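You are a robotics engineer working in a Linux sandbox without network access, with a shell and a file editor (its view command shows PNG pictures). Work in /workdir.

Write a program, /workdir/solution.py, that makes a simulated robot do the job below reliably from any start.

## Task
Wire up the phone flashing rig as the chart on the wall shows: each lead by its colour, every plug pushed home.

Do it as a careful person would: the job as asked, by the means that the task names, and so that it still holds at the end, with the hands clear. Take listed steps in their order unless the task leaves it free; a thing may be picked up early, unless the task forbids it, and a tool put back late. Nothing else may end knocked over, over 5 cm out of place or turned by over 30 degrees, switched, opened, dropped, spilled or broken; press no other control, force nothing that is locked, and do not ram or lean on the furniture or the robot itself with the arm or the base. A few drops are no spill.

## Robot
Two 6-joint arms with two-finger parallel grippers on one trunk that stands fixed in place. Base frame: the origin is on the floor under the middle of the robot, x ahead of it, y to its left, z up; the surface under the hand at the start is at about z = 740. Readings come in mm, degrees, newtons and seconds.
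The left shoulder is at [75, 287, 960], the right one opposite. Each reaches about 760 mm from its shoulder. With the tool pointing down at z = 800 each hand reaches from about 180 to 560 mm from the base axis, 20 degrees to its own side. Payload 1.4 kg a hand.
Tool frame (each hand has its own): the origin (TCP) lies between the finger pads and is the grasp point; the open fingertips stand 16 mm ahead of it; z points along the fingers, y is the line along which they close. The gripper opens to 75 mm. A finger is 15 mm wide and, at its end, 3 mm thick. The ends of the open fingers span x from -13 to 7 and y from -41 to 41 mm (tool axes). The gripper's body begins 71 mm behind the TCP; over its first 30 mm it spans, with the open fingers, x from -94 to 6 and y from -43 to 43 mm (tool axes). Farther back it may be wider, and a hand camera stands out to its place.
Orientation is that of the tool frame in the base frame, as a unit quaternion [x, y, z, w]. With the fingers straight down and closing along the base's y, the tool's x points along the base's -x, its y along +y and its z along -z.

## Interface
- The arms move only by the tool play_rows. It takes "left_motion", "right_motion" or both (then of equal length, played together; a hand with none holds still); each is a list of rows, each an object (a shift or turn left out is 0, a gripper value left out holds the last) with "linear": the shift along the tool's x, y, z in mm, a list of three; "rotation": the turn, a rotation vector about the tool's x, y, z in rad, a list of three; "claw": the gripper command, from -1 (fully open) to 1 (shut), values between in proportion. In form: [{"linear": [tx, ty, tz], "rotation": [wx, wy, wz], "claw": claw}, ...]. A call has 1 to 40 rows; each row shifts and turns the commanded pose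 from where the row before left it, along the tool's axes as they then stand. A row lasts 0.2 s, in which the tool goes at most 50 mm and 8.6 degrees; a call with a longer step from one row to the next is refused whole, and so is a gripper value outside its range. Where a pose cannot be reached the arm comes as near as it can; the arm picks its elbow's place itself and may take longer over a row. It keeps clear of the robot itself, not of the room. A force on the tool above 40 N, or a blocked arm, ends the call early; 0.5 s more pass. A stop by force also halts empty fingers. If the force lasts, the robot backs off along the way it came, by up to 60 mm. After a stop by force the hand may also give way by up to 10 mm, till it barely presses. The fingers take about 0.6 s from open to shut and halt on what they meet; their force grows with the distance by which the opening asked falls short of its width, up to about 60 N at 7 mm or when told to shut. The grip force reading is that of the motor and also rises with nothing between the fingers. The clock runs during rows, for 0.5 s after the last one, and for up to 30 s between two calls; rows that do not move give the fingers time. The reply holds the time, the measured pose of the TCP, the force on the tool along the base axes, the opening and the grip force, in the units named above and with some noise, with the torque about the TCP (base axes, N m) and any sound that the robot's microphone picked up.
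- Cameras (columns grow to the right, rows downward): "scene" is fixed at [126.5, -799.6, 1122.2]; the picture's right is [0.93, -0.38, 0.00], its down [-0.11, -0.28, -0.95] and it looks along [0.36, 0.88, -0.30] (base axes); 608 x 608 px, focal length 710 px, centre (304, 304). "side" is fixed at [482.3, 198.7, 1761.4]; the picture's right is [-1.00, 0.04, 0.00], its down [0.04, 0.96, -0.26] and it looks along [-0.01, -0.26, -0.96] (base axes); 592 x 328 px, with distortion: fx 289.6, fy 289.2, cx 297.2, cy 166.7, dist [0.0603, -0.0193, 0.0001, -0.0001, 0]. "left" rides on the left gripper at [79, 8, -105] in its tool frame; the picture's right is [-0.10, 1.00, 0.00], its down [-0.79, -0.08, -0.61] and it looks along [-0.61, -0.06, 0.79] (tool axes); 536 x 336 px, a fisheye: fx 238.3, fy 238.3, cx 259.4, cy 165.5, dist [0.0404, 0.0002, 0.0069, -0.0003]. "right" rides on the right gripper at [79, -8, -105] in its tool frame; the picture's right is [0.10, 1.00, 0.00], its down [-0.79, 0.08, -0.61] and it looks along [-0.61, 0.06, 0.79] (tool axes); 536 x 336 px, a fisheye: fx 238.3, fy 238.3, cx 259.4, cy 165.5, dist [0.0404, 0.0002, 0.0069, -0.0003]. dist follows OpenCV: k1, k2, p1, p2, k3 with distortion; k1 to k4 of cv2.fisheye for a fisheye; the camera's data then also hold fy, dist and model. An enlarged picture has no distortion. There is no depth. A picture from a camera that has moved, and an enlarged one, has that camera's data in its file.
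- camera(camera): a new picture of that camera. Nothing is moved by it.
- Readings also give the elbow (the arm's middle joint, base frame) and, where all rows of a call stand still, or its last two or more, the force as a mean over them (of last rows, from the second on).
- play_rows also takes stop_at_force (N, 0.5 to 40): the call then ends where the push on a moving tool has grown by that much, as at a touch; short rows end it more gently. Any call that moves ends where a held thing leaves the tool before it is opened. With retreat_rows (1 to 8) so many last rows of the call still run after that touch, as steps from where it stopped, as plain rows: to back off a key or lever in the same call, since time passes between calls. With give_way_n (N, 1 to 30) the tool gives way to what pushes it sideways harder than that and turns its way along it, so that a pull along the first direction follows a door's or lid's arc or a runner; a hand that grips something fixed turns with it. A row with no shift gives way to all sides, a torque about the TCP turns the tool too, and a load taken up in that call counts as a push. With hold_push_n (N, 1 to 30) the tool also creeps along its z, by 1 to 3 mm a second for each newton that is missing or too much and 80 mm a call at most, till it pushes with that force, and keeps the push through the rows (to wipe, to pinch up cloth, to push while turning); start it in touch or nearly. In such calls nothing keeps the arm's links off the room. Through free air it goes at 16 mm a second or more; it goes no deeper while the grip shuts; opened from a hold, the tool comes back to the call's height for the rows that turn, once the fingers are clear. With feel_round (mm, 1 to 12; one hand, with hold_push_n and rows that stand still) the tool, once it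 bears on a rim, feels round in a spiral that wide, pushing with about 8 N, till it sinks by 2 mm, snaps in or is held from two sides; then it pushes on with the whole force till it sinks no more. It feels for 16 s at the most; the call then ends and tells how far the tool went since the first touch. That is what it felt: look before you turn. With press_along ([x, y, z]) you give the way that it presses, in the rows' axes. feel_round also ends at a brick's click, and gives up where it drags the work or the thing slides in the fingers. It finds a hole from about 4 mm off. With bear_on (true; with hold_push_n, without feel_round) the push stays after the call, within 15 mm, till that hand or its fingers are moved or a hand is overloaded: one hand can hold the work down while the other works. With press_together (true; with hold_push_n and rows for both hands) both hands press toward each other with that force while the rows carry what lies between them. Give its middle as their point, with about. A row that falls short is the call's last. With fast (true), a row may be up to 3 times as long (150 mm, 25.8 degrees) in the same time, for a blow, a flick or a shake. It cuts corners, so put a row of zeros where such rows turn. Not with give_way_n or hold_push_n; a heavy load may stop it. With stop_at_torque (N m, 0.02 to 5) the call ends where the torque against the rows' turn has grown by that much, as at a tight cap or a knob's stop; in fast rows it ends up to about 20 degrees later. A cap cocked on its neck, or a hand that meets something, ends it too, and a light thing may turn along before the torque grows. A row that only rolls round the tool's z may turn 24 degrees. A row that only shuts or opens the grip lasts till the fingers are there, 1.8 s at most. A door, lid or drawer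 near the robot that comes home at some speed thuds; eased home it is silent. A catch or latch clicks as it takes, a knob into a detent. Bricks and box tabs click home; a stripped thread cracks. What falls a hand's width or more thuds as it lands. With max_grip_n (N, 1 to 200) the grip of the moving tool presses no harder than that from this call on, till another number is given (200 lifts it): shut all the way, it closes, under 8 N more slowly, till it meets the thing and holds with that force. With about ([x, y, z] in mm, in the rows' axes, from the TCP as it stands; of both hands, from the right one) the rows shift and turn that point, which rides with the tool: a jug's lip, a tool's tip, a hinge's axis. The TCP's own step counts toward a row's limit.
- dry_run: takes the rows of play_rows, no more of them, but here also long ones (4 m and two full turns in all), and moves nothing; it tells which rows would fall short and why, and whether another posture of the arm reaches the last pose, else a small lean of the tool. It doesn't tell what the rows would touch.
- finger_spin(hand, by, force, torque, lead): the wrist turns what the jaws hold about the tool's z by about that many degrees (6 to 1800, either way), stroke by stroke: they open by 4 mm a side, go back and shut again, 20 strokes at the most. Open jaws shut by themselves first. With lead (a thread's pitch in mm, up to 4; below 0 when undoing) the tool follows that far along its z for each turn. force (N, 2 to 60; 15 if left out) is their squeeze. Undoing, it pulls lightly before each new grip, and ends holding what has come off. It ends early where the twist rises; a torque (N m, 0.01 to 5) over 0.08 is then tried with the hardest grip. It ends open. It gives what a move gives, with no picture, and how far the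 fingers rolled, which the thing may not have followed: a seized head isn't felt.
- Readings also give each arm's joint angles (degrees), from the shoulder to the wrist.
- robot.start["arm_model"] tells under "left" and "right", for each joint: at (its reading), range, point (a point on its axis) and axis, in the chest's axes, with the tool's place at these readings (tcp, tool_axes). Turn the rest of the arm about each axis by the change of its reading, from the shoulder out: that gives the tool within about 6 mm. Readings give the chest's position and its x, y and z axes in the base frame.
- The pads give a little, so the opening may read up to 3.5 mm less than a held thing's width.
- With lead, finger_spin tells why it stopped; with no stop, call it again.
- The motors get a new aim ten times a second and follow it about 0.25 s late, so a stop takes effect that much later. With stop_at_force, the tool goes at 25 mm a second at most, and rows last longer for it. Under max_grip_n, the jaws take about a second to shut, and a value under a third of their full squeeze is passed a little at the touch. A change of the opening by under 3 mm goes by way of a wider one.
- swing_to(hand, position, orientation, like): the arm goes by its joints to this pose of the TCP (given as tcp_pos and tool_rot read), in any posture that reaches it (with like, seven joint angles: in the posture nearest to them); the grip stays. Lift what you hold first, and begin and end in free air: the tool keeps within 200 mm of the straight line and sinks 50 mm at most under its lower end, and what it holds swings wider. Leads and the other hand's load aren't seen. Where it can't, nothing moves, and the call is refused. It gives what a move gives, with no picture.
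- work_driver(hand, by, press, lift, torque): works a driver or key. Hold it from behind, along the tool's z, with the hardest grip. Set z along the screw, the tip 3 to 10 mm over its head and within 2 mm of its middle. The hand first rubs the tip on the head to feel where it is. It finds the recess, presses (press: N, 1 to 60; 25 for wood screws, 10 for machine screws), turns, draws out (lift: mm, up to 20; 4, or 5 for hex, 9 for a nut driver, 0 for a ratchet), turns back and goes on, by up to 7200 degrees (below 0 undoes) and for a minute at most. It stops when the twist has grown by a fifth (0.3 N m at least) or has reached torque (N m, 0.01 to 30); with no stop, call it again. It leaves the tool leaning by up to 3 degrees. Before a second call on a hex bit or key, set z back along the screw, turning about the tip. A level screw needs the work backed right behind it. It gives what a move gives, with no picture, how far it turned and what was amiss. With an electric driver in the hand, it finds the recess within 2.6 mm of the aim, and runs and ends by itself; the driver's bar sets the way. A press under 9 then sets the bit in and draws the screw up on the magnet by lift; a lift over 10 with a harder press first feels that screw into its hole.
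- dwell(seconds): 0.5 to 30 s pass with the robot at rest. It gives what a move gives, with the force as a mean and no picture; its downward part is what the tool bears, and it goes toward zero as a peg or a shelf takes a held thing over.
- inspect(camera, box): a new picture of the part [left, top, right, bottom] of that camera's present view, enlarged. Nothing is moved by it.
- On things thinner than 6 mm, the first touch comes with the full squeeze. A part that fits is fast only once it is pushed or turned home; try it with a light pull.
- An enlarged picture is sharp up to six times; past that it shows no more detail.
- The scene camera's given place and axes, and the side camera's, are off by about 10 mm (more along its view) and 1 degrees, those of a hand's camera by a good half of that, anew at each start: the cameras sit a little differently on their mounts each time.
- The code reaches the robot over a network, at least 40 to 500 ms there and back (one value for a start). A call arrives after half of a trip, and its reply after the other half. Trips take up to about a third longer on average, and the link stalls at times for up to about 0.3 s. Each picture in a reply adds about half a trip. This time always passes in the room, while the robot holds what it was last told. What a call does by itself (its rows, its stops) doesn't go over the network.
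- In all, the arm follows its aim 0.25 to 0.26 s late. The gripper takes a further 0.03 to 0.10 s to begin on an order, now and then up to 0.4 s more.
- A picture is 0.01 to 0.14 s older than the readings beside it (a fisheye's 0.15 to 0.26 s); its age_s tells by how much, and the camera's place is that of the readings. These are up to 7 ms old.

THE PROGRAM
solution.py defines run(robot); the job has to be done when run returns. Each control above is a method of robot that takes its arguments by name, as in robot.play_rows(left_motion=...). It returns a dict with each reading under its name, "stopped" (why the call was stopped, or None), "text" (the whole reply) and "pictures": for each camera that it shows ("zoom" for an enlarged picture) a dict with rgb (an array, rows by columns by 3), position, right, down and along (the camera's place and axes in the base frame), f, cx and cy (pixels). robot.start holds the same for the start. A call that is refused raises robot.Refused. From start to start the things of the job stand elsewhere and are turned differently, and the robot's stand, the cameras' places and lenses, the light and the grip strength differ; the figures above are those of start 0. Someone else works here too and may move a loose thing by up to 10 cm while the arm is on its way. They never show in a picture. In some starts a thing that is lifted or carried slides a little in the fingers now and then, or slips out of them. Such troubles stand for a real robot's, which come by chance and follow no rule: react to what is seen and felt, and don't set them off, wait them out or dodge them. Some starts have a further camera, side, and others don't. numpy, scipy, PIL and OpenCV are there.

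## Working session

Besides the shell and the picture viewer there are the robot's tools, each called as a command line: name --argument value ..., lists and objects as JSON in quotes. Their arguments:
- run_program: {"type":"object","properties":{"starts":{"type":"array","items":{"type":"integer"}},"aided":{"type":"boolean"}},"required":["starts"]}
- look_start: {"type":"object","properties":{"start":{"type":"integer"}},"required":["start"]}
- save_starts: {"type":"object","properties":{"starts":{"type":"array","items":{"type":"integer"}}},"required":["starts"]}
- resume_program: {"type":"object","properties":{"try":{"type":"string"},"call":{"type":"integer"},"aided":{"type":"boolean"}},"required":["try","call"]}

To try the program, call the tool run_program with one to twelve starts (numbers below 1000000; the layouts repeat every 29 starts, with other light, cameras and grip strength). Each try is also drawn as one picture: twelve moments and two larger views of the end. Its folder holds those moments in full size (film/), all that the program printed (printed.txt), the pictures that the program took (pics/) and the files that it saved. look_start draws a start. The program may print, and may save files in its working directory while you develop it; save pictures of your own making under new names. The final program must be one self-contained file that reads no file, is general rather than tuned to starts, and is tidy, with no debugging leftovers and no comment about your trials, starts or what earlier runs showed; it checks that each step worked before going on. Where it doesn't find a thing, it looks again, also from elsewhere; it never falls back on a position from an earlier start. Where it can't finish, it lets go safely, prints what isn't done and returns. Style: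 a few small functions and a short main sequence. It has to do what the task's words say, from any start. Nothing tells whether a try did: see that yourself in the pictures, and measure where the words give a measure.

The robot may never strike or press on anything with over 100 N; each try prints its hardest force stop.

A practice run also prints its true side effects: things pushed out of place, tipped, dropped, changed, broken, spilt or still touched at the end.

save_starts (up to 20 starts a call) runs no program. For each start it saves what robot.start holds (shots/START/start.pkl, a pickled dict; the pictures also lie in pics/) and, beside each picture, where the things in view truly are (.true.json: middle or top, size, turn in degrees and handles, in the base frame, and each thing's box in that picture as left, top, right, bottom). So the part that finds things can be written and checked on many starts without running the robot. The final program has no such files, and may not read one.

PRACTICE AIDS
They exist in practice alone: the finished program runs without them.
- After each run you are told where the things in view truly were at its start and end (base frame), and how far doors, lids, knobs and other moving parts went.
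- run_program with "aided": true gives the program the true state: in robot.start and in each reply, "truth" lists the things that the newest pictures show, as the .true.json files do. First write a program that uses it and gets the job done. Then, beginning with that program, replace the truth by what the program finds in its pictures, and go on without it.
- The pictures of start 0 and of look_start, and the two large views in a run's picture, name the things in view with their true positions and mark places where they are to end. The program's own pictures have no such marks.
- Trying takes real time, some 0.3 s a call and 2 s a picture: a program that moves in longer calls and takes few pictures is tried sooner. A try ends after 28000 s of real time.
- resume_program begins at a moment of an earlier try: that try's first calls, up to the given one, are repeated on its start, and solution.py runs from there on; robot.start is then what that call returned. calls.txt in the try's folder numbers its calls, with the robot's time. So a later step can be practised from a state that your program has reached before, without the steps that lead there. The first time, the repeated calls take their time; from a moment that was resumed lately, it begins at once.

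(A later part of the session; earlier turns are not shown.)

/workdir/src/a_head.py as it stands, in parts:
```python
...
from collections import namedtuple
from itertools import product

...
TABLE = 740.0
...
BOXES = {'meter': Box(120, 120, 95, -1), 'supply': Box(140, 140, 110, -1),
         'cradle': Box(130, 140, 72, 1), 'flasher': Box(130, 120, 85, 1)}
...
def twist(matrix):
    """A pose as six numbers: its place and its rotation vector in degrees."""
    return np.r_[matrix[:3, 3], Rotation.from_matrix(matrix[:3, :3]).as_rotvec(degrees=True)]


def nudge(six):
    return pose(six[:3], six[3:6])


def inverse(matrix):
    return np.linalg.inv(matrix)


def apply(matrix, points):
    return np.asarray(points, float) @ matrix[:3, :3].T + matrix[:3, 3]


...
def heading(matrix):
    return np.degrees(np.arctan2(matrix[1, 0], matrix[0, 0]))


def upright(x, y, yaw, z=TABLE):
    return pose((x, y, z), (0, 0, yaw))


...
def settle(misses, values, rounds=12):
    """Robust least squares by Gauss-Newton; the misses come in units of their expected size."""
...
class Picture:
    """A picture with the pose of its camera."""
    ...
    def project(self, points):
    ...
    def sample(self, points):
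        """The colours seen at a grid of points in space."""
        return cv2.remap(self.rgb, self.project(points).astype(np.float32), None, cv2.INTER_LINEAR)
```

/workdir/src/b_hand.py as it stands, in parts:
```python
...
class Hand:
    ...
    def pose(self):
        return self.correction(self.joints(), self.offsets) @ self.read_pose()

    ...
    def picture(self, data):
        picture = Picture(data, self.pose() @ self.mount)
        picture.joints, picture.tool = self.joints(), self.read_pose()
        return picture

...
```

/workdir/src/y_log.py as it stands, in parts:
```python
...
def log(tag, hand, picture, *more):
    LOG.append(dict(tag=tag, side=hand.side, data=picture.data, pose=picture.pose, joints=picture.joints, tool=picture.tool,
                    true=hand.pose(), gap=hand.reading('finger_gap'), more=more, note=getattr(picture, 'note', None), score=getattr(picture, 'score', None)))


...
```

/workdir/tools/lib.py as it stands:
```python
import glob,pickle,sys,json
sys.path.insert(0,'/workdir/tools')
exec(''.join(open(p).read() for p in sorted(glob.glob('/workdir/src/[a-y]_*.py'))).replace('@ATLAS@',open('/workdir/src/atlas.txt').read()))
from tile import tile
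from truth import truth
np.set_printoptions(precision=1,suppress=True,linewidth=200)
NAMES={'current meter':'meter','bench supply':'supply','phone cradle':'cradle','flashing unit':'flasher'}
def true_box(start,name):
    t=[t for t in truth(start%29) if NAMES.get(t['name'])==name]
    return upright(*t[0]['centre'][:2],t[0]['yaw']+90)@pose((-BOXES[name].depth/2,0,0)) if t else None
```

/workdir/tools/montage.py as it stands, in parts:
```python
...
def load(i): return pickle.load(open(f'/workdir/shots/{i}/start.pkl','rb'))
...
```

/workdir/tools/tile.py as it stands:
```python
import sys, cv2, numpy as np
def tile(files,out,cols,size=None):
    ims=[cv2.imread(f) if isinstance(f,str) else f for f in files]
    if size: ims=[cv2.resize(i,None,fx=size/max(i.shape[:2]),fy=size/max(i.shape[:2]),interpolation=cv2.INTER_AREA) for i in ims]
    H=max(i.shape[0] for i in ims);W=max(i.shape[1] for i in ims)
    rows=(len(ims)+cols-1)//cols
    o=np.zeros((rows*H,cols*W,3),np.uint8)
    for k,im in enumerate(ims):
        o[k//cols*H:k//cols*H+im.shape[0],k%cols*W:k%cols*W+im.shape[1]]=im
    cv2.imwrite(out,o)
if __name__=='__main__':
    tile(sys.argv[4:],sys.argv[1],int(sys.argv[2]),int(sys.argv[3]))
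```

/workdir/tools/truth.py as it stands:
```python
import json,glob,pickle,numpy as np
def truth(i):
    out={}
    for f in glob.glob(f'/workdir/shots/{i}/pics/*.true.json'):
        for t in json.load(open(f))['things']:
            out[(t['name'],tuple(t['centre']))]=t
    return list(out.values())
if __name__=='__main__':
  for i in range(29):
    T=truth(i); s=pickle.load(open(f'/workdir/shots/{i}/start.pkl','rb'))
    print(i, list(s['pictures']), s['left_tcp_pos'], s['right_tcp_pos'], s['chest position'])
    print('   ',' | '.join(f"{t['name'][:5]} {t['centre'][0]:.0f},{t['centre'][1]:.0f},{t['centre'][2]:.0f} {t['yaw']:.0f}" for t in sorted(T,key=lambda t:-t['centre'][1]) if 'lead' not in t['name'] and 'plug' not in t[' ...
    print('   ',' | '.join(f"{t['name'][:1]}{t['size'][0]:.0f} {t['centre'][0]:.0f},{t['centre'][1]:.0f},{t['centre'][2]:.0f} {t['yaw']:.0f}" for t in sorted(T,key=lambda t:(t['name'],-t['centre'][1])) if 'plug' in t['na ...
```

View /workdir/view/p.png

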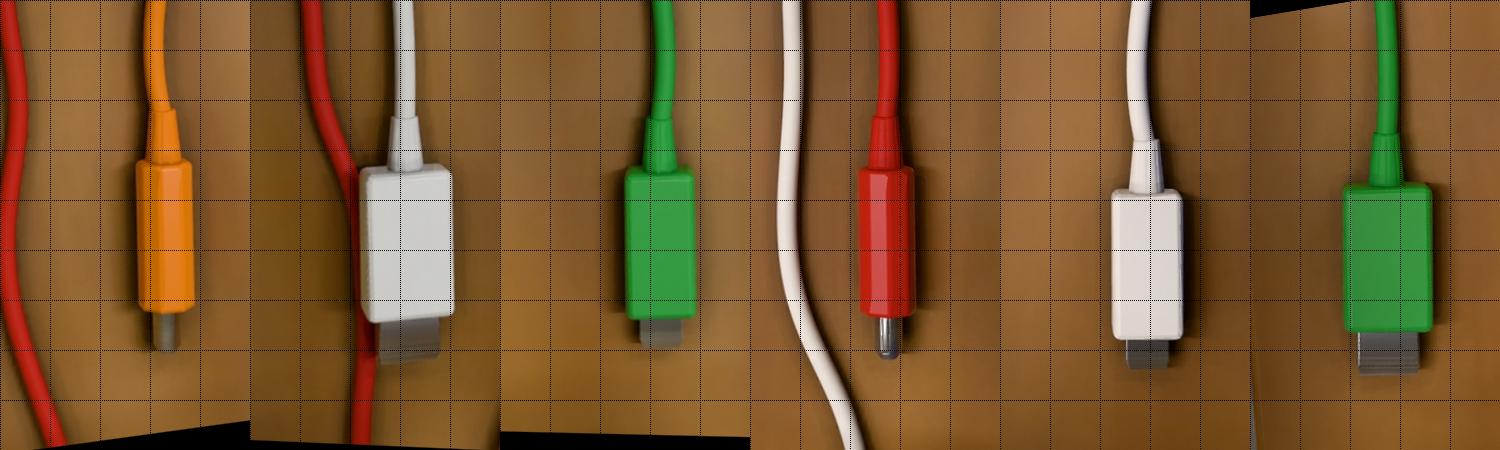

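```bash
cd /workdir && cat > src/e_plug.py <<'E'

# ---------------------------------------------------------------- seeing the plugs
# A plug's frame lies in the middle of its body's front: x along the metal tip, y across its width, z up.
Kind = namedtuple('Kind', 'width height length tip bevel')
BARREL, USB_A, USB_C = Kind(11, 11, 28, 10, 3.2), Kind(17, 10, 27, 10, 0.7), Kind(14, 9, 27, 7, 0.7)
COLOURS = ('red', 'orange', 'white', 'green')


def strength(rgb, colour):
    """How strongly each pixel shows a lead's colour."""
    r, g, b = np.moveaxis(rgb.astype(np.float32), -1, 0)
    return {'red': r - 2 * g + b, 'orange': 2.5 * np.minimum(r - g, g - b), 'white': np.minimum(r, b),
            'green': 2 * (g - np.maximum(r, b))}[colour]


def block(near, far, half, low, high):
    return np.array(list(product((near, far), (-half, half), (low, high))), float)


def box_corners(name, place, margin):
    width, depth, height, _ = BOXES[name]
    return apply(place, block(-margin, depth + margin, width / 2 + margin, 0, height + margin))


class Plan:
    """The table as a picture shows it, seen from above at 1 px a mm, with a map for each lead's colour."""

    def __init__(self, picture, solids, middle, half):
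        self.corner = np.subtract(middle[:2], half)
        x, y = np.meshgrid(*(low + np.arange(2.0 * size) for low, size in zip(self.corner, half)))
        points = np.dstack([x, y, np.full_like(x, TABLE + 6)])
        rgb, pixels = picture.sample(points), picture.project(points).astype(np.float32)
        clear = np.ones(picture.rgb.shape[:2], np.uint8)
        for corners in solids:
            rim = np.linspace(corners[:, None], corners[None], 5).reshape(-1, 3)
            cv2.fillConvexPoly(clear, cv2.convexHull(np.int32(picture.project(rim).clip(-1e4, 1e4))), 0)
        self.seen = (cv2.remap(clear, pixels, None, cv2.INTER_NEAREST) > 0) & (rgb.max(2) > 45)
        wood = rgb.copy()
        wood[~self.seen] = np.median(rgb[self.seen], axis=0) if self.seen.any() else 0
        wood = cv2.medianBlur(wood, 45)
        self.maps = {colour: np.clip((strength(rgb, colour) - strength(wood, colour)) / (wood[..., 0] + 10.0) * 2.5 - 0.25,
                                     0, 1).astype(np.float32) * self.seen for colour in COLOURS}
        self.rgb = rgb

    def plugs(self, colour, kind):
        """Rough poses of the plugs of that colour and about that shape, the likeliest first."""
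        scores = np.array([cv2.filter2D(self.maps[colour], -1, stencil(kind, yaw), borderType=cv2.BORDER_CONSTANT)
                           for yaw in range(0, 360, 10)])
        best, found = scores.max(0), []
        while best.max() > 0.55:
            row, column = np.unravel_index(best.argmax(), best.shape)
            place = upright(*self.corner + (column, row), 10 * scores[:, row, column].argmax(), TABLE + kind.height / 2)
            found.append(place @ pose((kind.length / 2, 0, 0)))
            SCORES.append(round(float(best.max()), 2))
            cv2.circle(best, (int(column), int(row)), 25, 0, -1)
        return found
SCORES = []

def stencil(kind, yaw):
    """Weights that answer to a plug's body with its lead behind it and none of its colour beside or before it."""
    x, y = np.meshgrid(np.arange(-32, 33), np.arange(-32, 33))
    along, across, _ = np.moveaxis(apply(upright(0, 0, -yaw), np.dstack([x, y, 0 * x])), -1, 0)
    length, width, across = kind.length / 2, kind.width / 2, np.abs(across)
    body = (np.abs(along) < length - 1) & (across < width - 0.5)
    parts = ((0.1, body), (0.8, body & (across > 2.5)), (0.2, (across < 2) & (np.abs(along + length + 8) < 7)),
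             (-0.8, (np.abs(along) < length) & (np.abs(across - width - 4) < 2)),
             (-0.4, (np.abs(along - length - 8) < 5) & (across < width)))
    return sum(weight * part / part.sum() for weight, part in parts).astype(np.float32)


def body_corners(kind):
    half, top = kind.width / 2, kind.height / 2
    return np.array([(x, side * y, up * z) for x in (-0.3, 0.3 - kind.length) for side in (-1, 1) for up in (-1, 1)
                     for y, z in ((half, top - kind.bevel), (half - kind.bevel, top))])


def match_outline(picture, shade, kind, place, reach):
    """Points on the rim of the plug's body, the outward ways from them, and the pixels where its colour ends."""
    corners = body_corners(kind)
    pixels = picture.project(apply(place, corners))
    px_per_mm = picture.data['f'] / np.linalg.norm(place[:3, 3] - picture.pose[:3, 3])
    hull, points, normals = cv2.convexHull(np.float32(pixels), returnPoints=False).ravel(), [], []
    for a, b in zip(hull, np.roll(hull, -1)):
        (dx, dy), length = pixels[b] - pixels[a], np.linalg.norm(pixels[b] - pixels[a])
        for part in np.arange(0.7, length / px_per_mm - 0.6, 0.7) * px_per_mm / length:
            points.append(corners[a] + part * (corners[b] - corners[a]))
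            normals.append((dy / length, -dx / length))
    points, normals = np.array(points), np.array(normals)
    steps = np.arange(-reach - 0.3, reach + 0.3, 0.05) * px_per_mm
    lines = picture.project(apply(place, points))[:, None] + steps[:, None] * normals[:, None]
    profiles = cv2.remap(shade, np.float32(lines), None, cv2.INTER_LINEAR, borderMode=cv2.BORDER_REPLICATE)
    drops = cv2.blur(profiles[:, :-12] - profiles[:, 12:], (3, 1))
    sharp = drops.max(1) > 0.3 * np.percentile(drops.max(1), 75) + 4
    ends = lines[np.arange(len(lines)), drops.argmax(1) + 6]
    return points[sharp], normals[sharp], ends[sharp], len(points), px_per_mm


def fit_plug(picture, colour, kind, guess, doubts, reaches=(4, 2, 1, 1)):
    """The plug's pose from its outline, and the share of the outline that fits. The doubts are those of the guess."""
    shade, six = cv2.GaussianBlur(strength(picture.rgb, colour), (0, 0), 1), np.zeros(6)
    middle = pose((-kind.length / 2, 0, 0))

    def placed(six):
        return guess @ middle @ nudge(six) @ inverse(middle)
    for reach in reaches:
        points, normals, ends, count, px_per_mm = match_outline(picture, shade, kind, placed(six), reach)
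        if len(points) < 12:
            return guess, 0

        def misses(six):
            return np.r_[((picture.project(apply(placed(six), points)) - ends) * normals).sum(1) / (0.25 * px_per_mm),
                         six / doubts * 2]
        six, left = settle(misses, six, 6)
    picture.debug = ends, left[:-6]
    return placed(six), np.sum(np.abs(left[:-6]) < 2) / count

E
cat > /tmp/t.py <<'E'
import sys,time; sys.path.insert(0,'/workdir/tools')
from lib import *
ims=[]
for s in (7,12,20,26):
    L=pickle.load(open(f'/workdir/runs/010_start{s}/log.pkl','rb'))
    solids=[box_corners(n,b,8) for n,b in L['boxes'].items()]
    for e in [e for e in L['log'] if e['tag']=='over']:
        t0=time.time()
        pic=Picture(e['data'],e['pose']);p=Plan(pic,solids,(400,e['pose'][1,3]),(220,260))
        im=np.zeros(p.rgb.shape,np.float32)
        for c,col in zip(COLOURS,((0,0,255),(0,160,255),(255,255,255),(0,255,0))): im+=p.maps[c][...,None]*col
        im[~p.seen]=60;im=im.clip(0,255).astype(np.uint8)
        out=[]
        for c in COLOURS:
            k=BARREL if c in('red','orange') else Kind(15.5,10,27,10,1)
            SCORES.clear()
            for f,sc in zip(p.plugs(c,k),SCORES):
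                out.append(f'{c} {f[0,3]:.0f},{f[1,3]:.0f} {heading(f):.0f} s{sc}')
                a=apply(f,[(-14,0,0),(15,0,0)])[:,:2]-p.corner
                cv2.arrowedLine(im,*[tuple(int(v) for v in q) for q in a],(255,0,255),1)
        print(s,' | '.join(out),round(time.time()-t0,1))
        ims.append(np.ascontiguousarray(im.transpose(1,0,2)[::-1,::-1]))
tile(ims,'/workdir/view/p.png',4,400)
E
python3 /tmp/t.py
```

```text
7 red 505,216 90 s1.07 | red 495,164 -110 s0.65 | red 503,133 -90 s0.56 | orange 426,297 80 s0.79 | green 464,128 -80 s0.57 2.9
7 red 511,224 90 s1.08 | red 501,171 -110 s0.67 | red 490,81 90 s0.59 | red 484,11 -100 s0.58 | red 492,-121 -90 s0.55 | red 506,91 -90 s0.55 | orange 429,303 90 s0.76 | orange 431,51 -80 s0.55 | white 469,150 90 s0.88 | white 474,98 -80 s0.6 | white 462,82 100 s0.58 | white 475,-41 60 s0.57 | green 488,114 50 s0.93 | green 460,70 -110 s0.72 | green 468,157 90 s0.71 | green 354,-120 -100 s0.62 | green 359,-60 -130 s0.6 | green 433,32 40 s0.58 | green 441,71 70 s0.57 | green 400,14 70 s0.56 2.6
7 red 439,-293 -110 s1.08 | red 463,-245 60 s0.63 | red 473,-170 80 s0.55 | orange 497,-211 -70 s1.07 | orange 475,-163 120 s0.64 | orange 464,-137 120 s0.59 | white 481,-376 -90 s1.06 | white 472,-324 110 s0.67 | green 481,-377 -90 s0.83 | green 359,-139 90 s0.62 | green 340,-314 -90 s0.58 | green 350,-190 -110 s0.57 | green 365,-219 -80 s0.57 2.6
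7 red 436,-298 -110 s1.1 | red 459,-250 60 s0.65 | red 493,81 90 s0.6 | red 472,-170 80 s0.59 | red 486,-160 -90 s0.59 | red 504,113 80 s0.58 | red 494,-115 -90 s0.58 | red 500,-3 80 s0.57 | red 486,9 -100 s0.56 | red 500,-67 -80 s0.55 | orange 495,-214 -70 s1.08 | orange 473,-166 120 s0.61 | orange 434,53 -80 s0.6 | orange 440,37 90 s0.59 | orange 443,-96 -80 s0.58 | orange 422,113 100 s0.58 | orange 455,-122 120 s0.57 | orange 432,-57 -100 s0.56 | orange 444,-5 80 s0.55 | white 479,-377 -90 s1.09 | white 470,-325 110 s0.66 | green 484,112 50 s1.0 | green 479,-377 -90 s0.92 | green 470,-325 110 s0.65 | green 358,-246 -90 s0.59 | green 432,30 40 s0.59 | green 362,-57 -130 s0.59 | green 449,85 70 s0.57 | green 350,-186 100 s0.56 | green 349,-184 -110 s0.56 | green 369,-149 -80 s0.56 2.6
12 red 409,330 90 s0.99 | red 405,277 -100 s0.62 | red 416,133 -80 s0.61 | red 404,185 100 s0.57 | white 359,136 -70 s1.04 | white 339,184 110 s0.74 | green 410,216 60 s1.05 | green 343,177 110 s0.83 | green 616,475 0 s0.82 | green 378,175 -140 s0.7 | green 564,473 180 s0.69 | green 372,135 -40 s0.63 2.8
12 red 411,331 90 s1.04 | red 407,279 -100 s0.67 | red 447,-75 -90 s0.6 | red 424,214 70 s0.59 | red 432,105 100 s0.58 | red 411,126 120 s0.57 | red 441,15 100 s0.57 | red 406,184 100 s0.56 | red 453,-37 -80 s0.56 | red 437,52 -80 s0.56 | orange 343,-113 -70 s0.56 | white 351,170 110 s0.94 | white 379,126 -50 s0.56 | green 412,217 60 s1.09 | green 348,169 120 s0.86 | green 380,176 -140 s0.67 | green 375,-118 -60 s0.64 | green 320,-4 110 s0.64 | green 338,104 -140 s0.6 | green 320,-31 130 s0.57 | green 355,-95 -70 s0.55 2.6
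12 red 422,-187 -100 s1.04 | red 427,-134 90 s0.64 | orange 350,-181 -80 s1.04 | orange 347,-128 90 s0.57 | white 454,-340 -80 s1.06 | white 439,-290 110 s0.63 | white 427,-159 120 s0.6 | green 454,-342 -80 s0.86 | green 416,-271 -80 s0.85 | green 414,-219 80 s0.71 | green 444,-135 80 s0.63 | green 390,-134 90 s0.63 | green 384,-178 120 s0.56 2.7
12 red 424,-191 -100 s1.05 | red 439,-140 70 s0.61 | red 446,63 -70 s0.6 | red 422,116 110 s0.6 | red 436,-80 90 s0.59 | red 450,-71 -90 s0.57 | red 452,8 90 s0.57 | orange 352,-185 -80 s0.99 | orange 319,3 -100 s0.59 | orange 309,109 110 s0.56 | orange 350,-126 90 s0.55 | white 455,-343 -80 s1.08 | white 441,-292 110 s0.65 | white 429,-160 120 s0.56 | white 383,121 110 s0.55 | green 418,-273 -80 s0.96 | green 455,-343 -80 s0.95 | green 401,-224 120 s0.74 | green 454,-292 80 s0.65 | green 363,116 50 s0.63 | green 392,-129 90 s0.57 | green 383,-104 -40 s0.57 | green 351,-50 -50 s0.57 | green 333,57 -100 s0.56 | green 386,-178 120 s0.56 | green 311,-3 -90 s0.56 | green 357,-94 -70 s0.55 2.5
20 red 435,351 90 s1.06 | red 429,298 -100 s0.6 | orange 406,247 80 s0.98 | white 415,169 90 s1.02 | white 418,117 -80 s0.75 | green 415,128 -90 s0.97 | green 412,180 100 s0.77 2.5
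20 red 437,355 90 s1.08 | red 440,302 -80 s0.66 | red 426,138 100 s0.59 | red 430,175 -90 s0.57 | orange 408,253 80 s1.06 | orange 405,200 -90 s0.63 | orange 377,57 70 s0.57 | orange 366,108 100 s0.55 | white 417,172 90 s1.04 | white 408,120 -110 s0.74 | green 417,173 90 s0.96 | green 408,121 -110 s0.75 2.6
20 red 449,-173 -80 s1.01 | red 446,-120 90 s0.59 | white 465,-360 -80 s1.06 | white 448,-311 120 s0.64 | green 465,-362 -80 s0.81 | green 429,-128 90 s0.64 3.5
20 red 448,-175 -80 s1.03 | red 448,-122 80 s0.64 | red 440,121 90 s0.61 | red 447,63 80 s0.55 | orange 380,57 70 s0.56 | white 464,-363 -80 s1.09 | white 447,-314 120 s0.64 | green 464,-363 -80 s0.92 | green 447,-314 120 s0.59 | green 431,-127 80 s0.56 3.4
26 red 471,432 90 s1.08 | red 476,379 -80 s0.65 | red 478,209 90 s0.55 | orange 398,466 90 s1.05 | orange 387,246 -90 s0.72 | orange 404,413 -80 s0.62 | orange 391,299 80 s0.59 | white 352,392 100 s1.05 | green 395,276 110 s1.07 | green 351,400 100 s0.72 | green 406,224 -90 s0.69 | green 434,122 -80 s0.62 | green 436,187 -60 s0.57 | green 436,183 80 s0.57 3.0
26 red 490,-100 -90 s1.04 | red 493,-47 80 s0.68 | red 480,209 90 s0.57 | red 491,145 -70 s0.56 | red 482,315 70 s0.55 | orange 342,-62 -90 s0.96 | orange 387,247 -90 s0.7 | orange 352,-10 70 s0.62 | orange 392,300 80 s0.61 | orange 380,324 100 s0.55 | white 462,-123 -80 s1.09 | white 353,392 100 s1.06 | white 446,-73 120 s0.68 | white 354,340 -90 s0.58 | green 397,279 110 s1.09 | green 353,392 100 s0.89 | green 455,-126 -90 s0.72 | green 406,227 -90 s0.7 | green 447,-60 100 s0.69 | green 437,9 -70 s0.68 | green 413,64 110 s0.62 | green 433,-63 -90 s0.57 | green 438,186 -60 s0.57 | green 437,186 80 s0.55 3.5
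26 green 467,-249 -80 s0.74 | green 466,-197 80 s0.71 | green 453,-129 90 s0.64 3.6
26 red 491,-95 -90 s1.09 | red 495,-42 80 s0.69 | red 481,88 100 s0.57 | red 493,32 -80 s0.56 | red 492,123 80 s0.56 | red 480,16 100 s0.56 | orange 342,-58 -100 s1.0 | orange 355,-6 70 s0.61 | white 464,-115 -80 s1.08 | white 447,-66 120 s0.61 | green 469,-249 -80 s0.88 | green 441,3 -70 s0.7 | green 449,-60 100 s0.7 | green 468,-198 80 s0.68 | green 462,-116 -70 s0.65 | green 427,120 90 s0.63 | green 415,63 110 s0.62 | green 442,-137 110 s0.56 | green 431,-48 -100 s0.55 3.6
```

View /workdir/view/p.png

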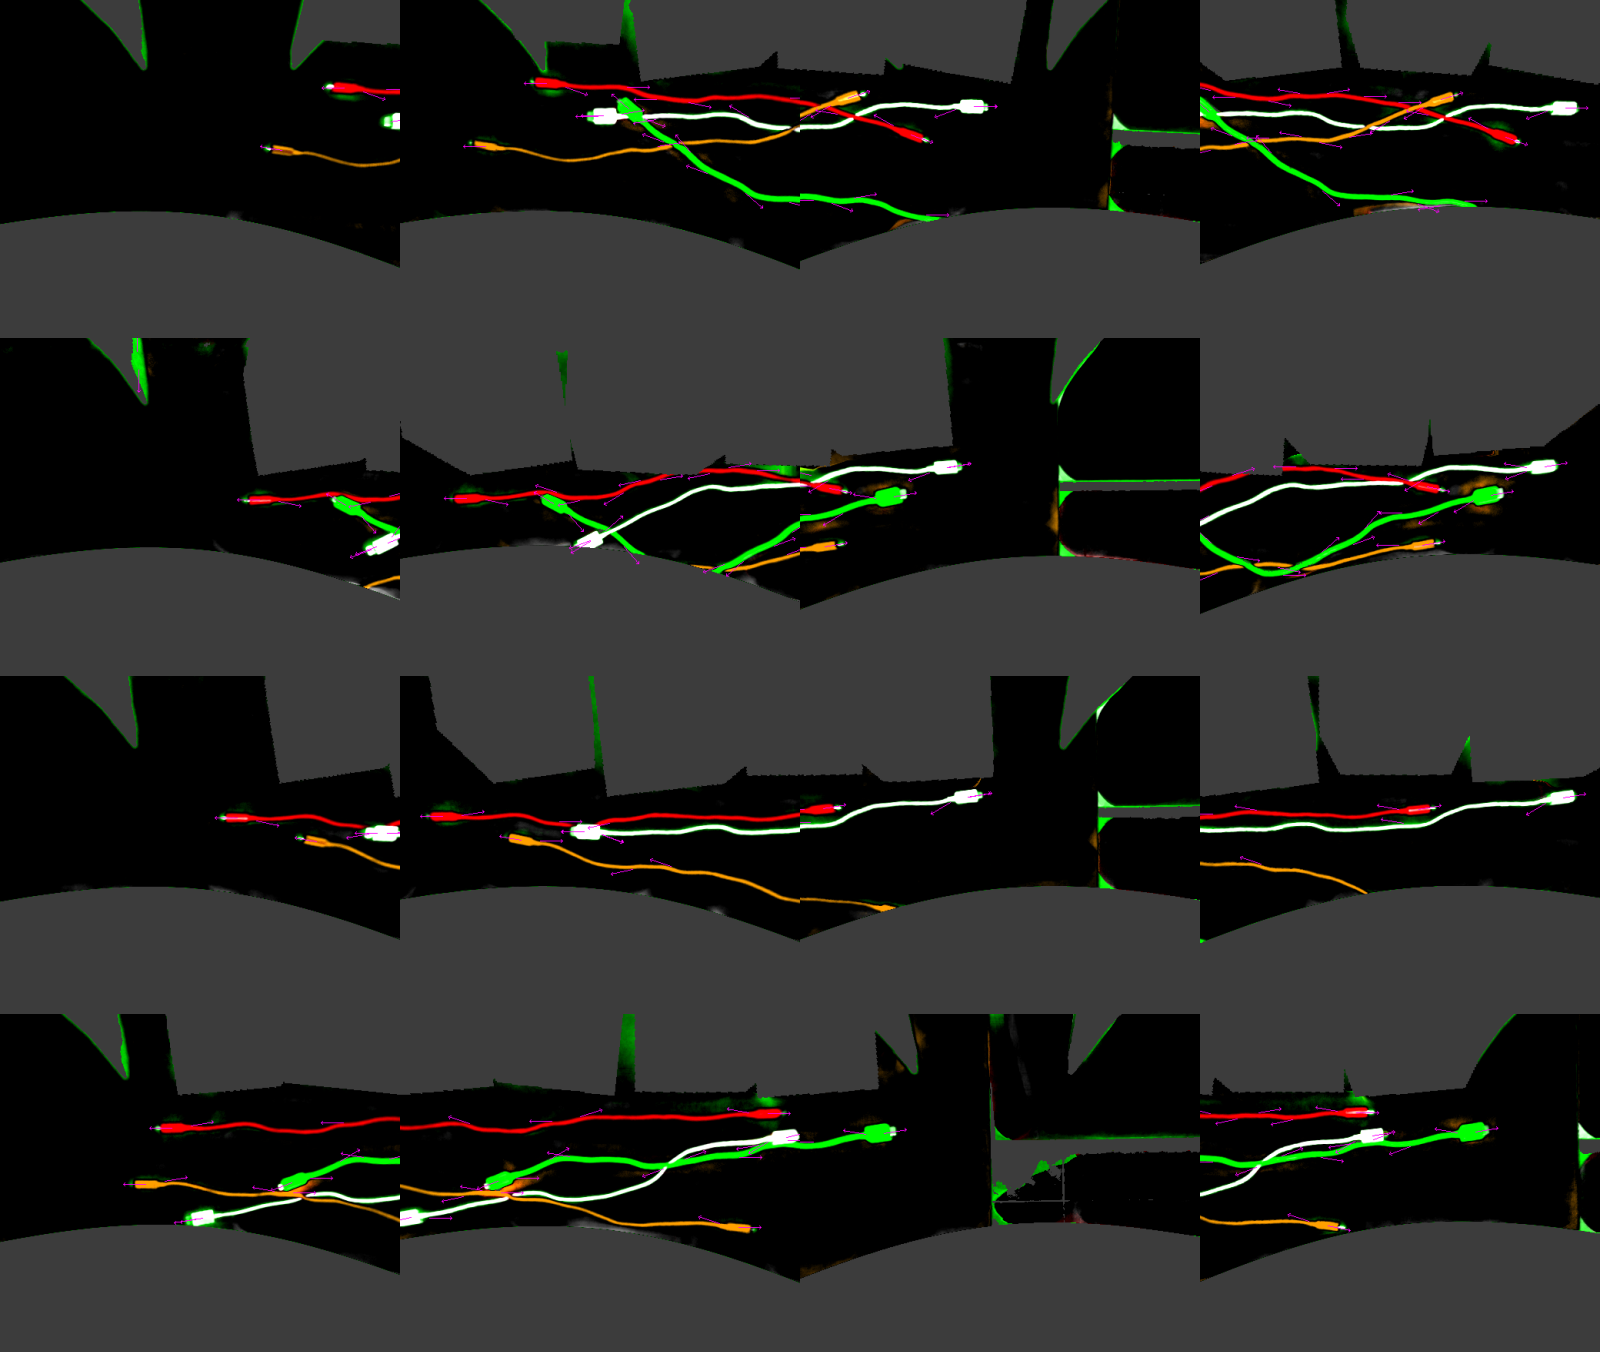

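```bash
cd /workdir && python3 - <<'E'
s=open('src/e_plug.py').read()
s=s.replace("""'green': 2 * (g - np.maximum(r, b))}[colour]""","""'green': 2 * (g - np.maximum(r, b))}[colour].clip(0)""")
a=s.index("    def plugs(self");b=s.index("def body_corners")
s=s[:a]+'''    def plugs(self, colour, kind):
        """Rough poses of the plugs of that colour and about that shape."""
        shade, found = np.pad(self.maps[colour], 50), []
        thick = cv2.morphologyEx(shade, cv2.MORPH_OPEN, cv2.getStructuringElement(cv2.MORPH_ELLIPSE, (9, 9)))
        _, _, stats, middles = cv2.connectedComponentsWithStats(np.uint8(thick > 0.35))
        for column, row in np.int32(middles[1:][stats[1:, cv2.CC_STAT_AREA] > 140]):
            window = shade[row - 44:row + 45, column - 44:column + 45]
            scores = np.array([cv2.matchTemplate(window, stencil(kind, yaw), cv2.TM_CCORR) for yaw in range(0, 360, 10)])
            turn, y, x = np.unravel_index(scores.argmax(), scores.shape)
            if scores.max() > 0.6:
                SCORES.append(round(float(scores.max()), 2))
                place = upright(*self.corner + (column + x - 62, row + y - 62), 10 * turn, TABLE + kind.height / 2)
                found.append(place @ pose((kind.length / 2, 0, 0)))
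        return found
SCORES = []

@cache
def stencil(kind, yaw):
    """Weights that answer to a plug's body with its lead behind it and none of its colour beside or before it."""
    x, y = np.meshgrid(np.arange(-32, 33), np.arange(-32, 33))
    along, across, _ = np.moveaxis(apply(upright(0, 0, -yaw), np.dstack([x, y, 0 * x])), -1, 0)
    length, width, across = kind.length / 2, kind.width / 2, np.abs(across)
    body = (np.abs(along) < length - 1) & (across < width - 0.5)
    parts = ((0.1, body), (0.6, body & (across > 2.5)), (0.3, (across < 2) & (np.abs(along + length + 9) < 8)),
             (-0.6, (np.abs(along) < length) & (np.abs(across - width - 4) < 2)),
             (-0.3, (np.abs(along - length - 12) < 5) & (across < 4)))
    return sum(weight * part / part.sum() for weight, part in parts).astype(np.float32)


'''+s[b:]
open('src/e_plug.py','w').write(s)
s=open('src/a_head.py').read()
s=s.replace("from itertools","from functools import cache\nfrom itertools")
open('src/a_head.py','w').write(s)
E
python3 /tmp/t.py
cat > /tmp/t2.py <<'E'
import sys,time; sys.path.insert(0,'/workdir/tools')
from lib import *
ims=[]
for s in (7,12,20,26):
    L=pickle.load(open(f'/workdir/runs/010_start{s}/log.pkl','rb'))
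    solids=[box_corners(n,b,8) for n,b in L['boxes'].items()]
    for e in [e for e in L['log'] if e['tag']=='plug']:
        t=e['more'][0];c=t['name'].split()[0];k={11:BARREL,17:USB_A,14:USB_C}[t['size'][0]]
        pic=Picture(e['data'],e['pose']);p=Plan(pic,solids,t['centre'],(70,70))
        F=p.plugs(c,k);im=pic.rgb[...,::-1].copy()
        for f in F:
            g,q=fit_plug(pic,c,k,f,(4,4,6,5,5,8))
            o=twist(upright(0,0,-heading(g))@g)[3:]
            print(s,c,k.width,'z',round(g[2,3]-740-k.height/2,1),o[:2],round(heading(g)-t['yaw']-90,1),round(q,2),[round(fit_plug(pic,c,kk,f,(4,4,6,5,5,8))[1],2) for kk in (USB_A,USB_C) if k!=BARREL])
            fit_plug(pic,c,k,g,(4,4,6,5,5,8),(1,))
            for (x,y),l in zip(*pic.debug): cv2.circle(im,(int(x),int(y)),1,(255,0,0) if abs(l)<2 else (255,0,255),-1)
            x,y=np.int32(pic.project(apply(g,(-14,0,0)))); im=np.pad(im,((120,120),(120,120),(0,0)))[y:y+240,x+30:x+210]
            break
        else: print(s,c,'none')
        ims.append(im[:240,:180])
tile(ims,'/workdir/view/p.png',8)
E
python3 /tmp/t2.py
```

```text
7 red 505,217 90 s0.96 0.5
7 red 511,225 90 s0.96 | orange 432,303 80 s0.7 | white 468,149 90 s0.87 | green 486,113 50 s1.0 0.4
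7 red 439,-293 -110 s0.98 | orange 497,-211 -70 s0.97 | white 481,-375 -90 s0.99 0.4
7 red 437,-297 -110 s1.0 | orange 496,-216 -70 s0.98 | white 478,-376 -90 s0.99 | green 484,113 50 s0.89 0.4
12 red 409,330 90 s0.89 | white 361,137 -60 s0.96 | green 409,214 60 s0.99 0.4
12 red 411,331 90 s0.95 | white 351,170 110 s0.87 | green 411,214 60 s0.97 0.3
12 red 422,-187 -100 s0.93 | orange 350,-180 -80 s0.93 | white 454,-339 -80 s0.98 | green 415,-266 -80 s0.93 0.3
12 red 424,-191 -100 s0.95 | orange 353,-187 -80 s0.88 | white 455,-341 -80 s0.98 | green 417,-270 -80 s0.98 0.3
20 red 435,352 90 s0.97 | orange 406,247 80 s0.87 | white 415,169 90 s0.94 0.3
20 red 437,355 90 s0.95 | orange 408,253 80 s0.96 | white 417,169 90 s0.97 0.4
20 red 449,-173 -80 s0.9 | white 465,-359 -80 s1.0 0.3
20 red 448,-175 -80 s0.91 | white 464,-363 -80 s1.0 0.3
26 red 471,432 90 s0.98 | orange 387,247 -90 s0.67 | orange 398,467 90 s0.94 | white 352,392 100 s0.97 | green 396,273 110 s0.99 0.4
26 red 489,-98 -90 s0.95 | orange 339,-63 -100 s0.86 | white 462,-122 -80 s0.99 | white 353,392 100 s0.97 | green 397,276 110 s1.0 0.4
26 green 466,-238 -80 s0.88 0.3
26 red 491,-95 -90 s0.98 | orange 342,-57 -100 s0.89 | white 464,-115 -80 s0.99 | green 469,-247 -80 s0.92 0.4
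7 red 11 z 3.1 [4.3 2.5] -3.0 0.92 []
7 orange 11 z 0.7 [-0.3 -0.2] -2.9 0.91 []
7 white 17 z 3.9 [-3.3  5.4] -3.8 0.94 [np.float64(0.94), np.float64(0.87)]
7 green 14 z 10.3 [4.5 4.1] -2.0 0.89 [np.float64(0.81), np.float64(0.89)]
7 red 11 z -4.2 [6.4 0.7] -363.9 0.9 []
7 orange 11 z -12.8 [16.9 -0.5] -3.3 0.94 []
7 white 14 z -4.2 [ 2.2 -0.9] -2.6 0.89 [np.float64(0.37), np.float64(0.89)]
7 green 17 z -1.1 [ 1.1 -0.5] -362.6 0.93 [np.float64(0.93), np.float64(0.77)]
12 red 11 z 2.1 [1.6 1.8] 0.8 0.59 []
12 orange 11 z 5.8 [0.8 1.1] 0.1 0.93 []
12 white 17 z 0.2 [1.  0.2] 0.1 0.99 [np.float64(0.99), np.float64(0.36)]
12 green 14 z 6.3 [1.8 5.4] 1.4 0.86 [np.float64(0.53), np.float64(0.86)]
12 red 11 z -11.3 [-7.3 -0.7] -359.5 0.92 []
12 orange none
12 white 14 z -3.6 [-1.   1.4] 0.2 0.93 [np.float64(0.51), np.float64(0.93)]
12 green 17 z 1.2 [-1.3  0.3] 0.2 0.93 [np.float64(0.93), np.float64(0.71)]
20 red 11 z 3.1 [56.2  1.5] 0.6 0.89 []
20 orange 11 z 3.7 [2.  1.3] 1.3 0.92 []
20 white 17 z -1.9 [-10.9   3.8] 1.0 0.93 [np.float64(0.93), np.float64(0.85)]
20 green 14 z -7.5 [-0.4  1.1] 0.9 0.85 [np.float64(0.82), np.float64(0.85)]
20 red 11 z 1.5 [-8.5 -0.1] 0.7 0.9 []
20 orange none
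20 white 14 z 7.4 [0.8 2.2] 0.5 0.87 [np.float64(0.58), np.float64(0.87)]
20 green 17 z 2.6 [2.6 2.4] -359.0 0.94 [np.float64(0.94), np.float64(0.93)]
26 red 11 z 4.4 [-3.3  1.2] -0.3 0.82 []
26 orange 11 z 5.4 [-0.5  1.6] 0.5 0.94 []
26 white 17 z 3.5 [ 1.4 -2.2] -0.0 0.99 [np.float64(0.99), np.float64(0.91)]
26 green 14 z -0.6 [1.1 2.5] 0.5 0.9 [np.float64(0.53), np.float64(0.9)]
26 red 11 z 0.8 [-1.   2.3] 0.1 0.7 []
26 orange 11 z 4.0 [ 7.3 -1. ] -359.6 0.94 []
26 white 14 z 8.1 [-3.7  2.1] 0.1 0.88 [np.float64(0.75), np.float64(0.88)]
26 green 17 z 1.6 [ 0.  -1.2] 0.8 0.92 [np.float64(0.92), np.float64(0.34)]
```

View /workdir/view/p.png

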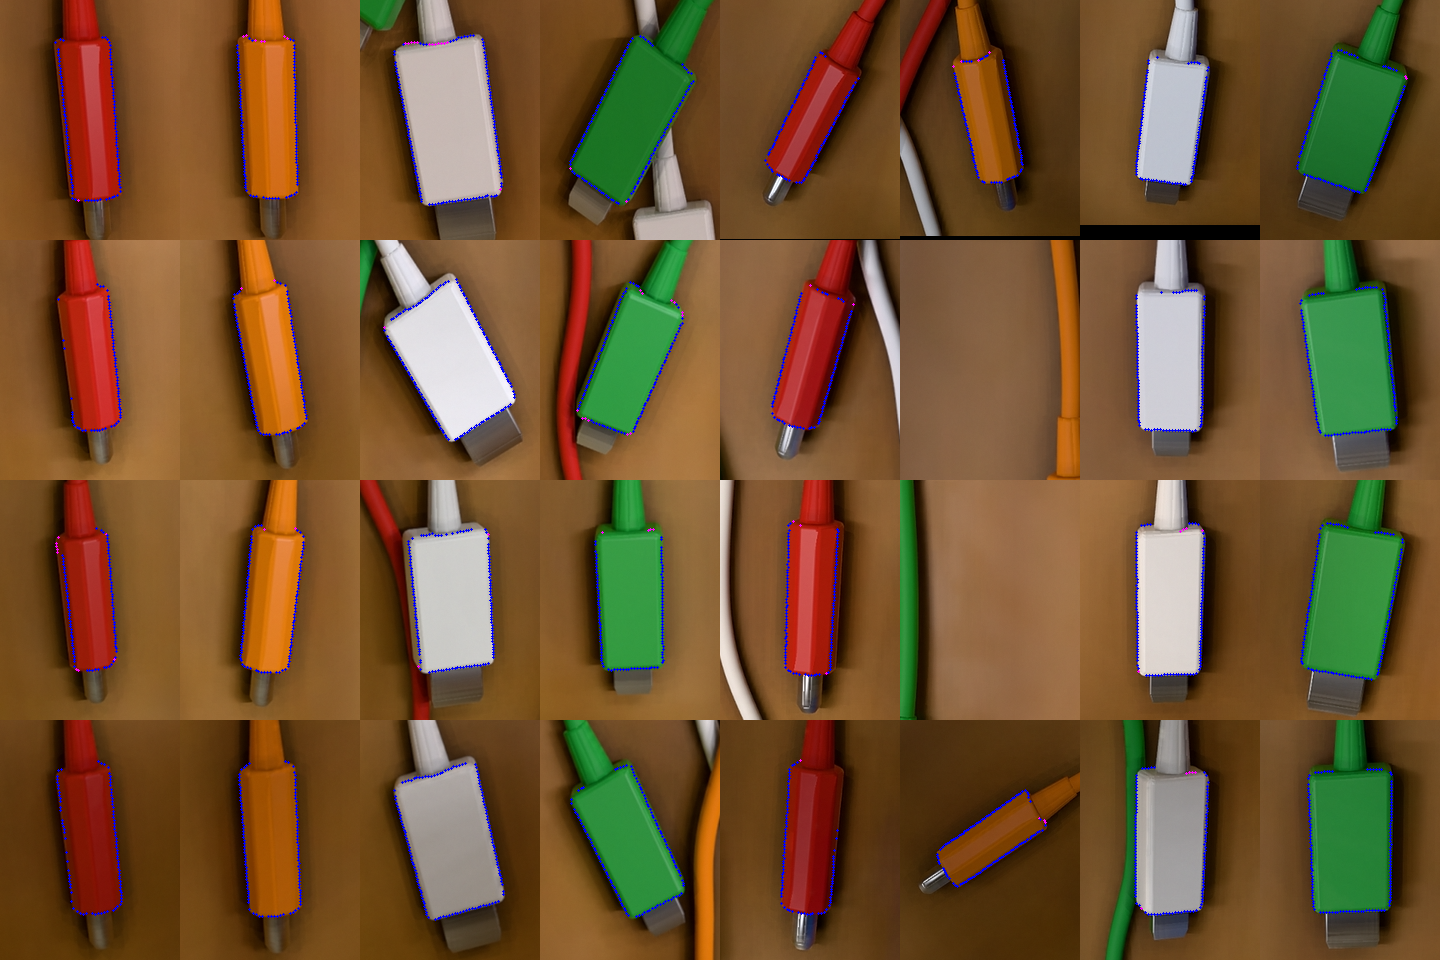

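```bash
cd /workdir && cat > /tmp/t3.py <<'E'
import sys,time; sys.path.insert(0,'/workdir/tools')
from lib import *
ims=[]
for s in (7,12,20,26):
    L=pickle.load(open(f'/workdir/runs/010_start{s}/log.pkl','rb'))
    solids=[box_corners(n,b,8) for n,b in L['boxes'].items()]
    for e in [e for e in L['log'] if e['tag']=='plug']:
        t=e['more'][0];c=t['name'].split()[0];k={11:BARREL,17:USB_A,14:USB_C}[t['size'][0]]
        if c!='orange':continue
        pic=Picture(e['data'],e['pose']);p=Plan(pic,solids,t['centre'],(70,70))
        r,g,b=np.moveaxis(p.rgb.astype(np.float32),-1,0)
        sat=(r-b)/(r+1)
        ims.append(np.vstack([p.rgb[...,::-1]]+[cv2.cvtColor(np.uint8(np.clip(m,0,255)),cv2.COLOR_GRAY2BGR) for m in (p.maps[c]*255,strength(p.rgb,c),r,sat*255)]))
        m=p.maps[c]>0.2
        print(s,np.median(p.rgb[m],axis=0),np.median(p.rgb[p.seen],axis=0))
tile(ims,'/workdir/view/p.png',8)
E
python3 /tmp/t3.py
```

```text
7 [200.5 101.5   5. ] [139.  89.  40.]
7 [156.  86.   6.] [92. 61. 28.]
12 [215. 116.  12.] [152. 106.  56.]
12 [182.5  99.   14. ] [126.  89.  53.]
20 [213. 116.  12.] [144.  98.  49.]
20 [224. 118.  13.] [147. 102.  54.]
26 [161.  82.   3.] [113.  72.  23.]
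26 [130.  67.   4.] [86. 56. 20.]
```

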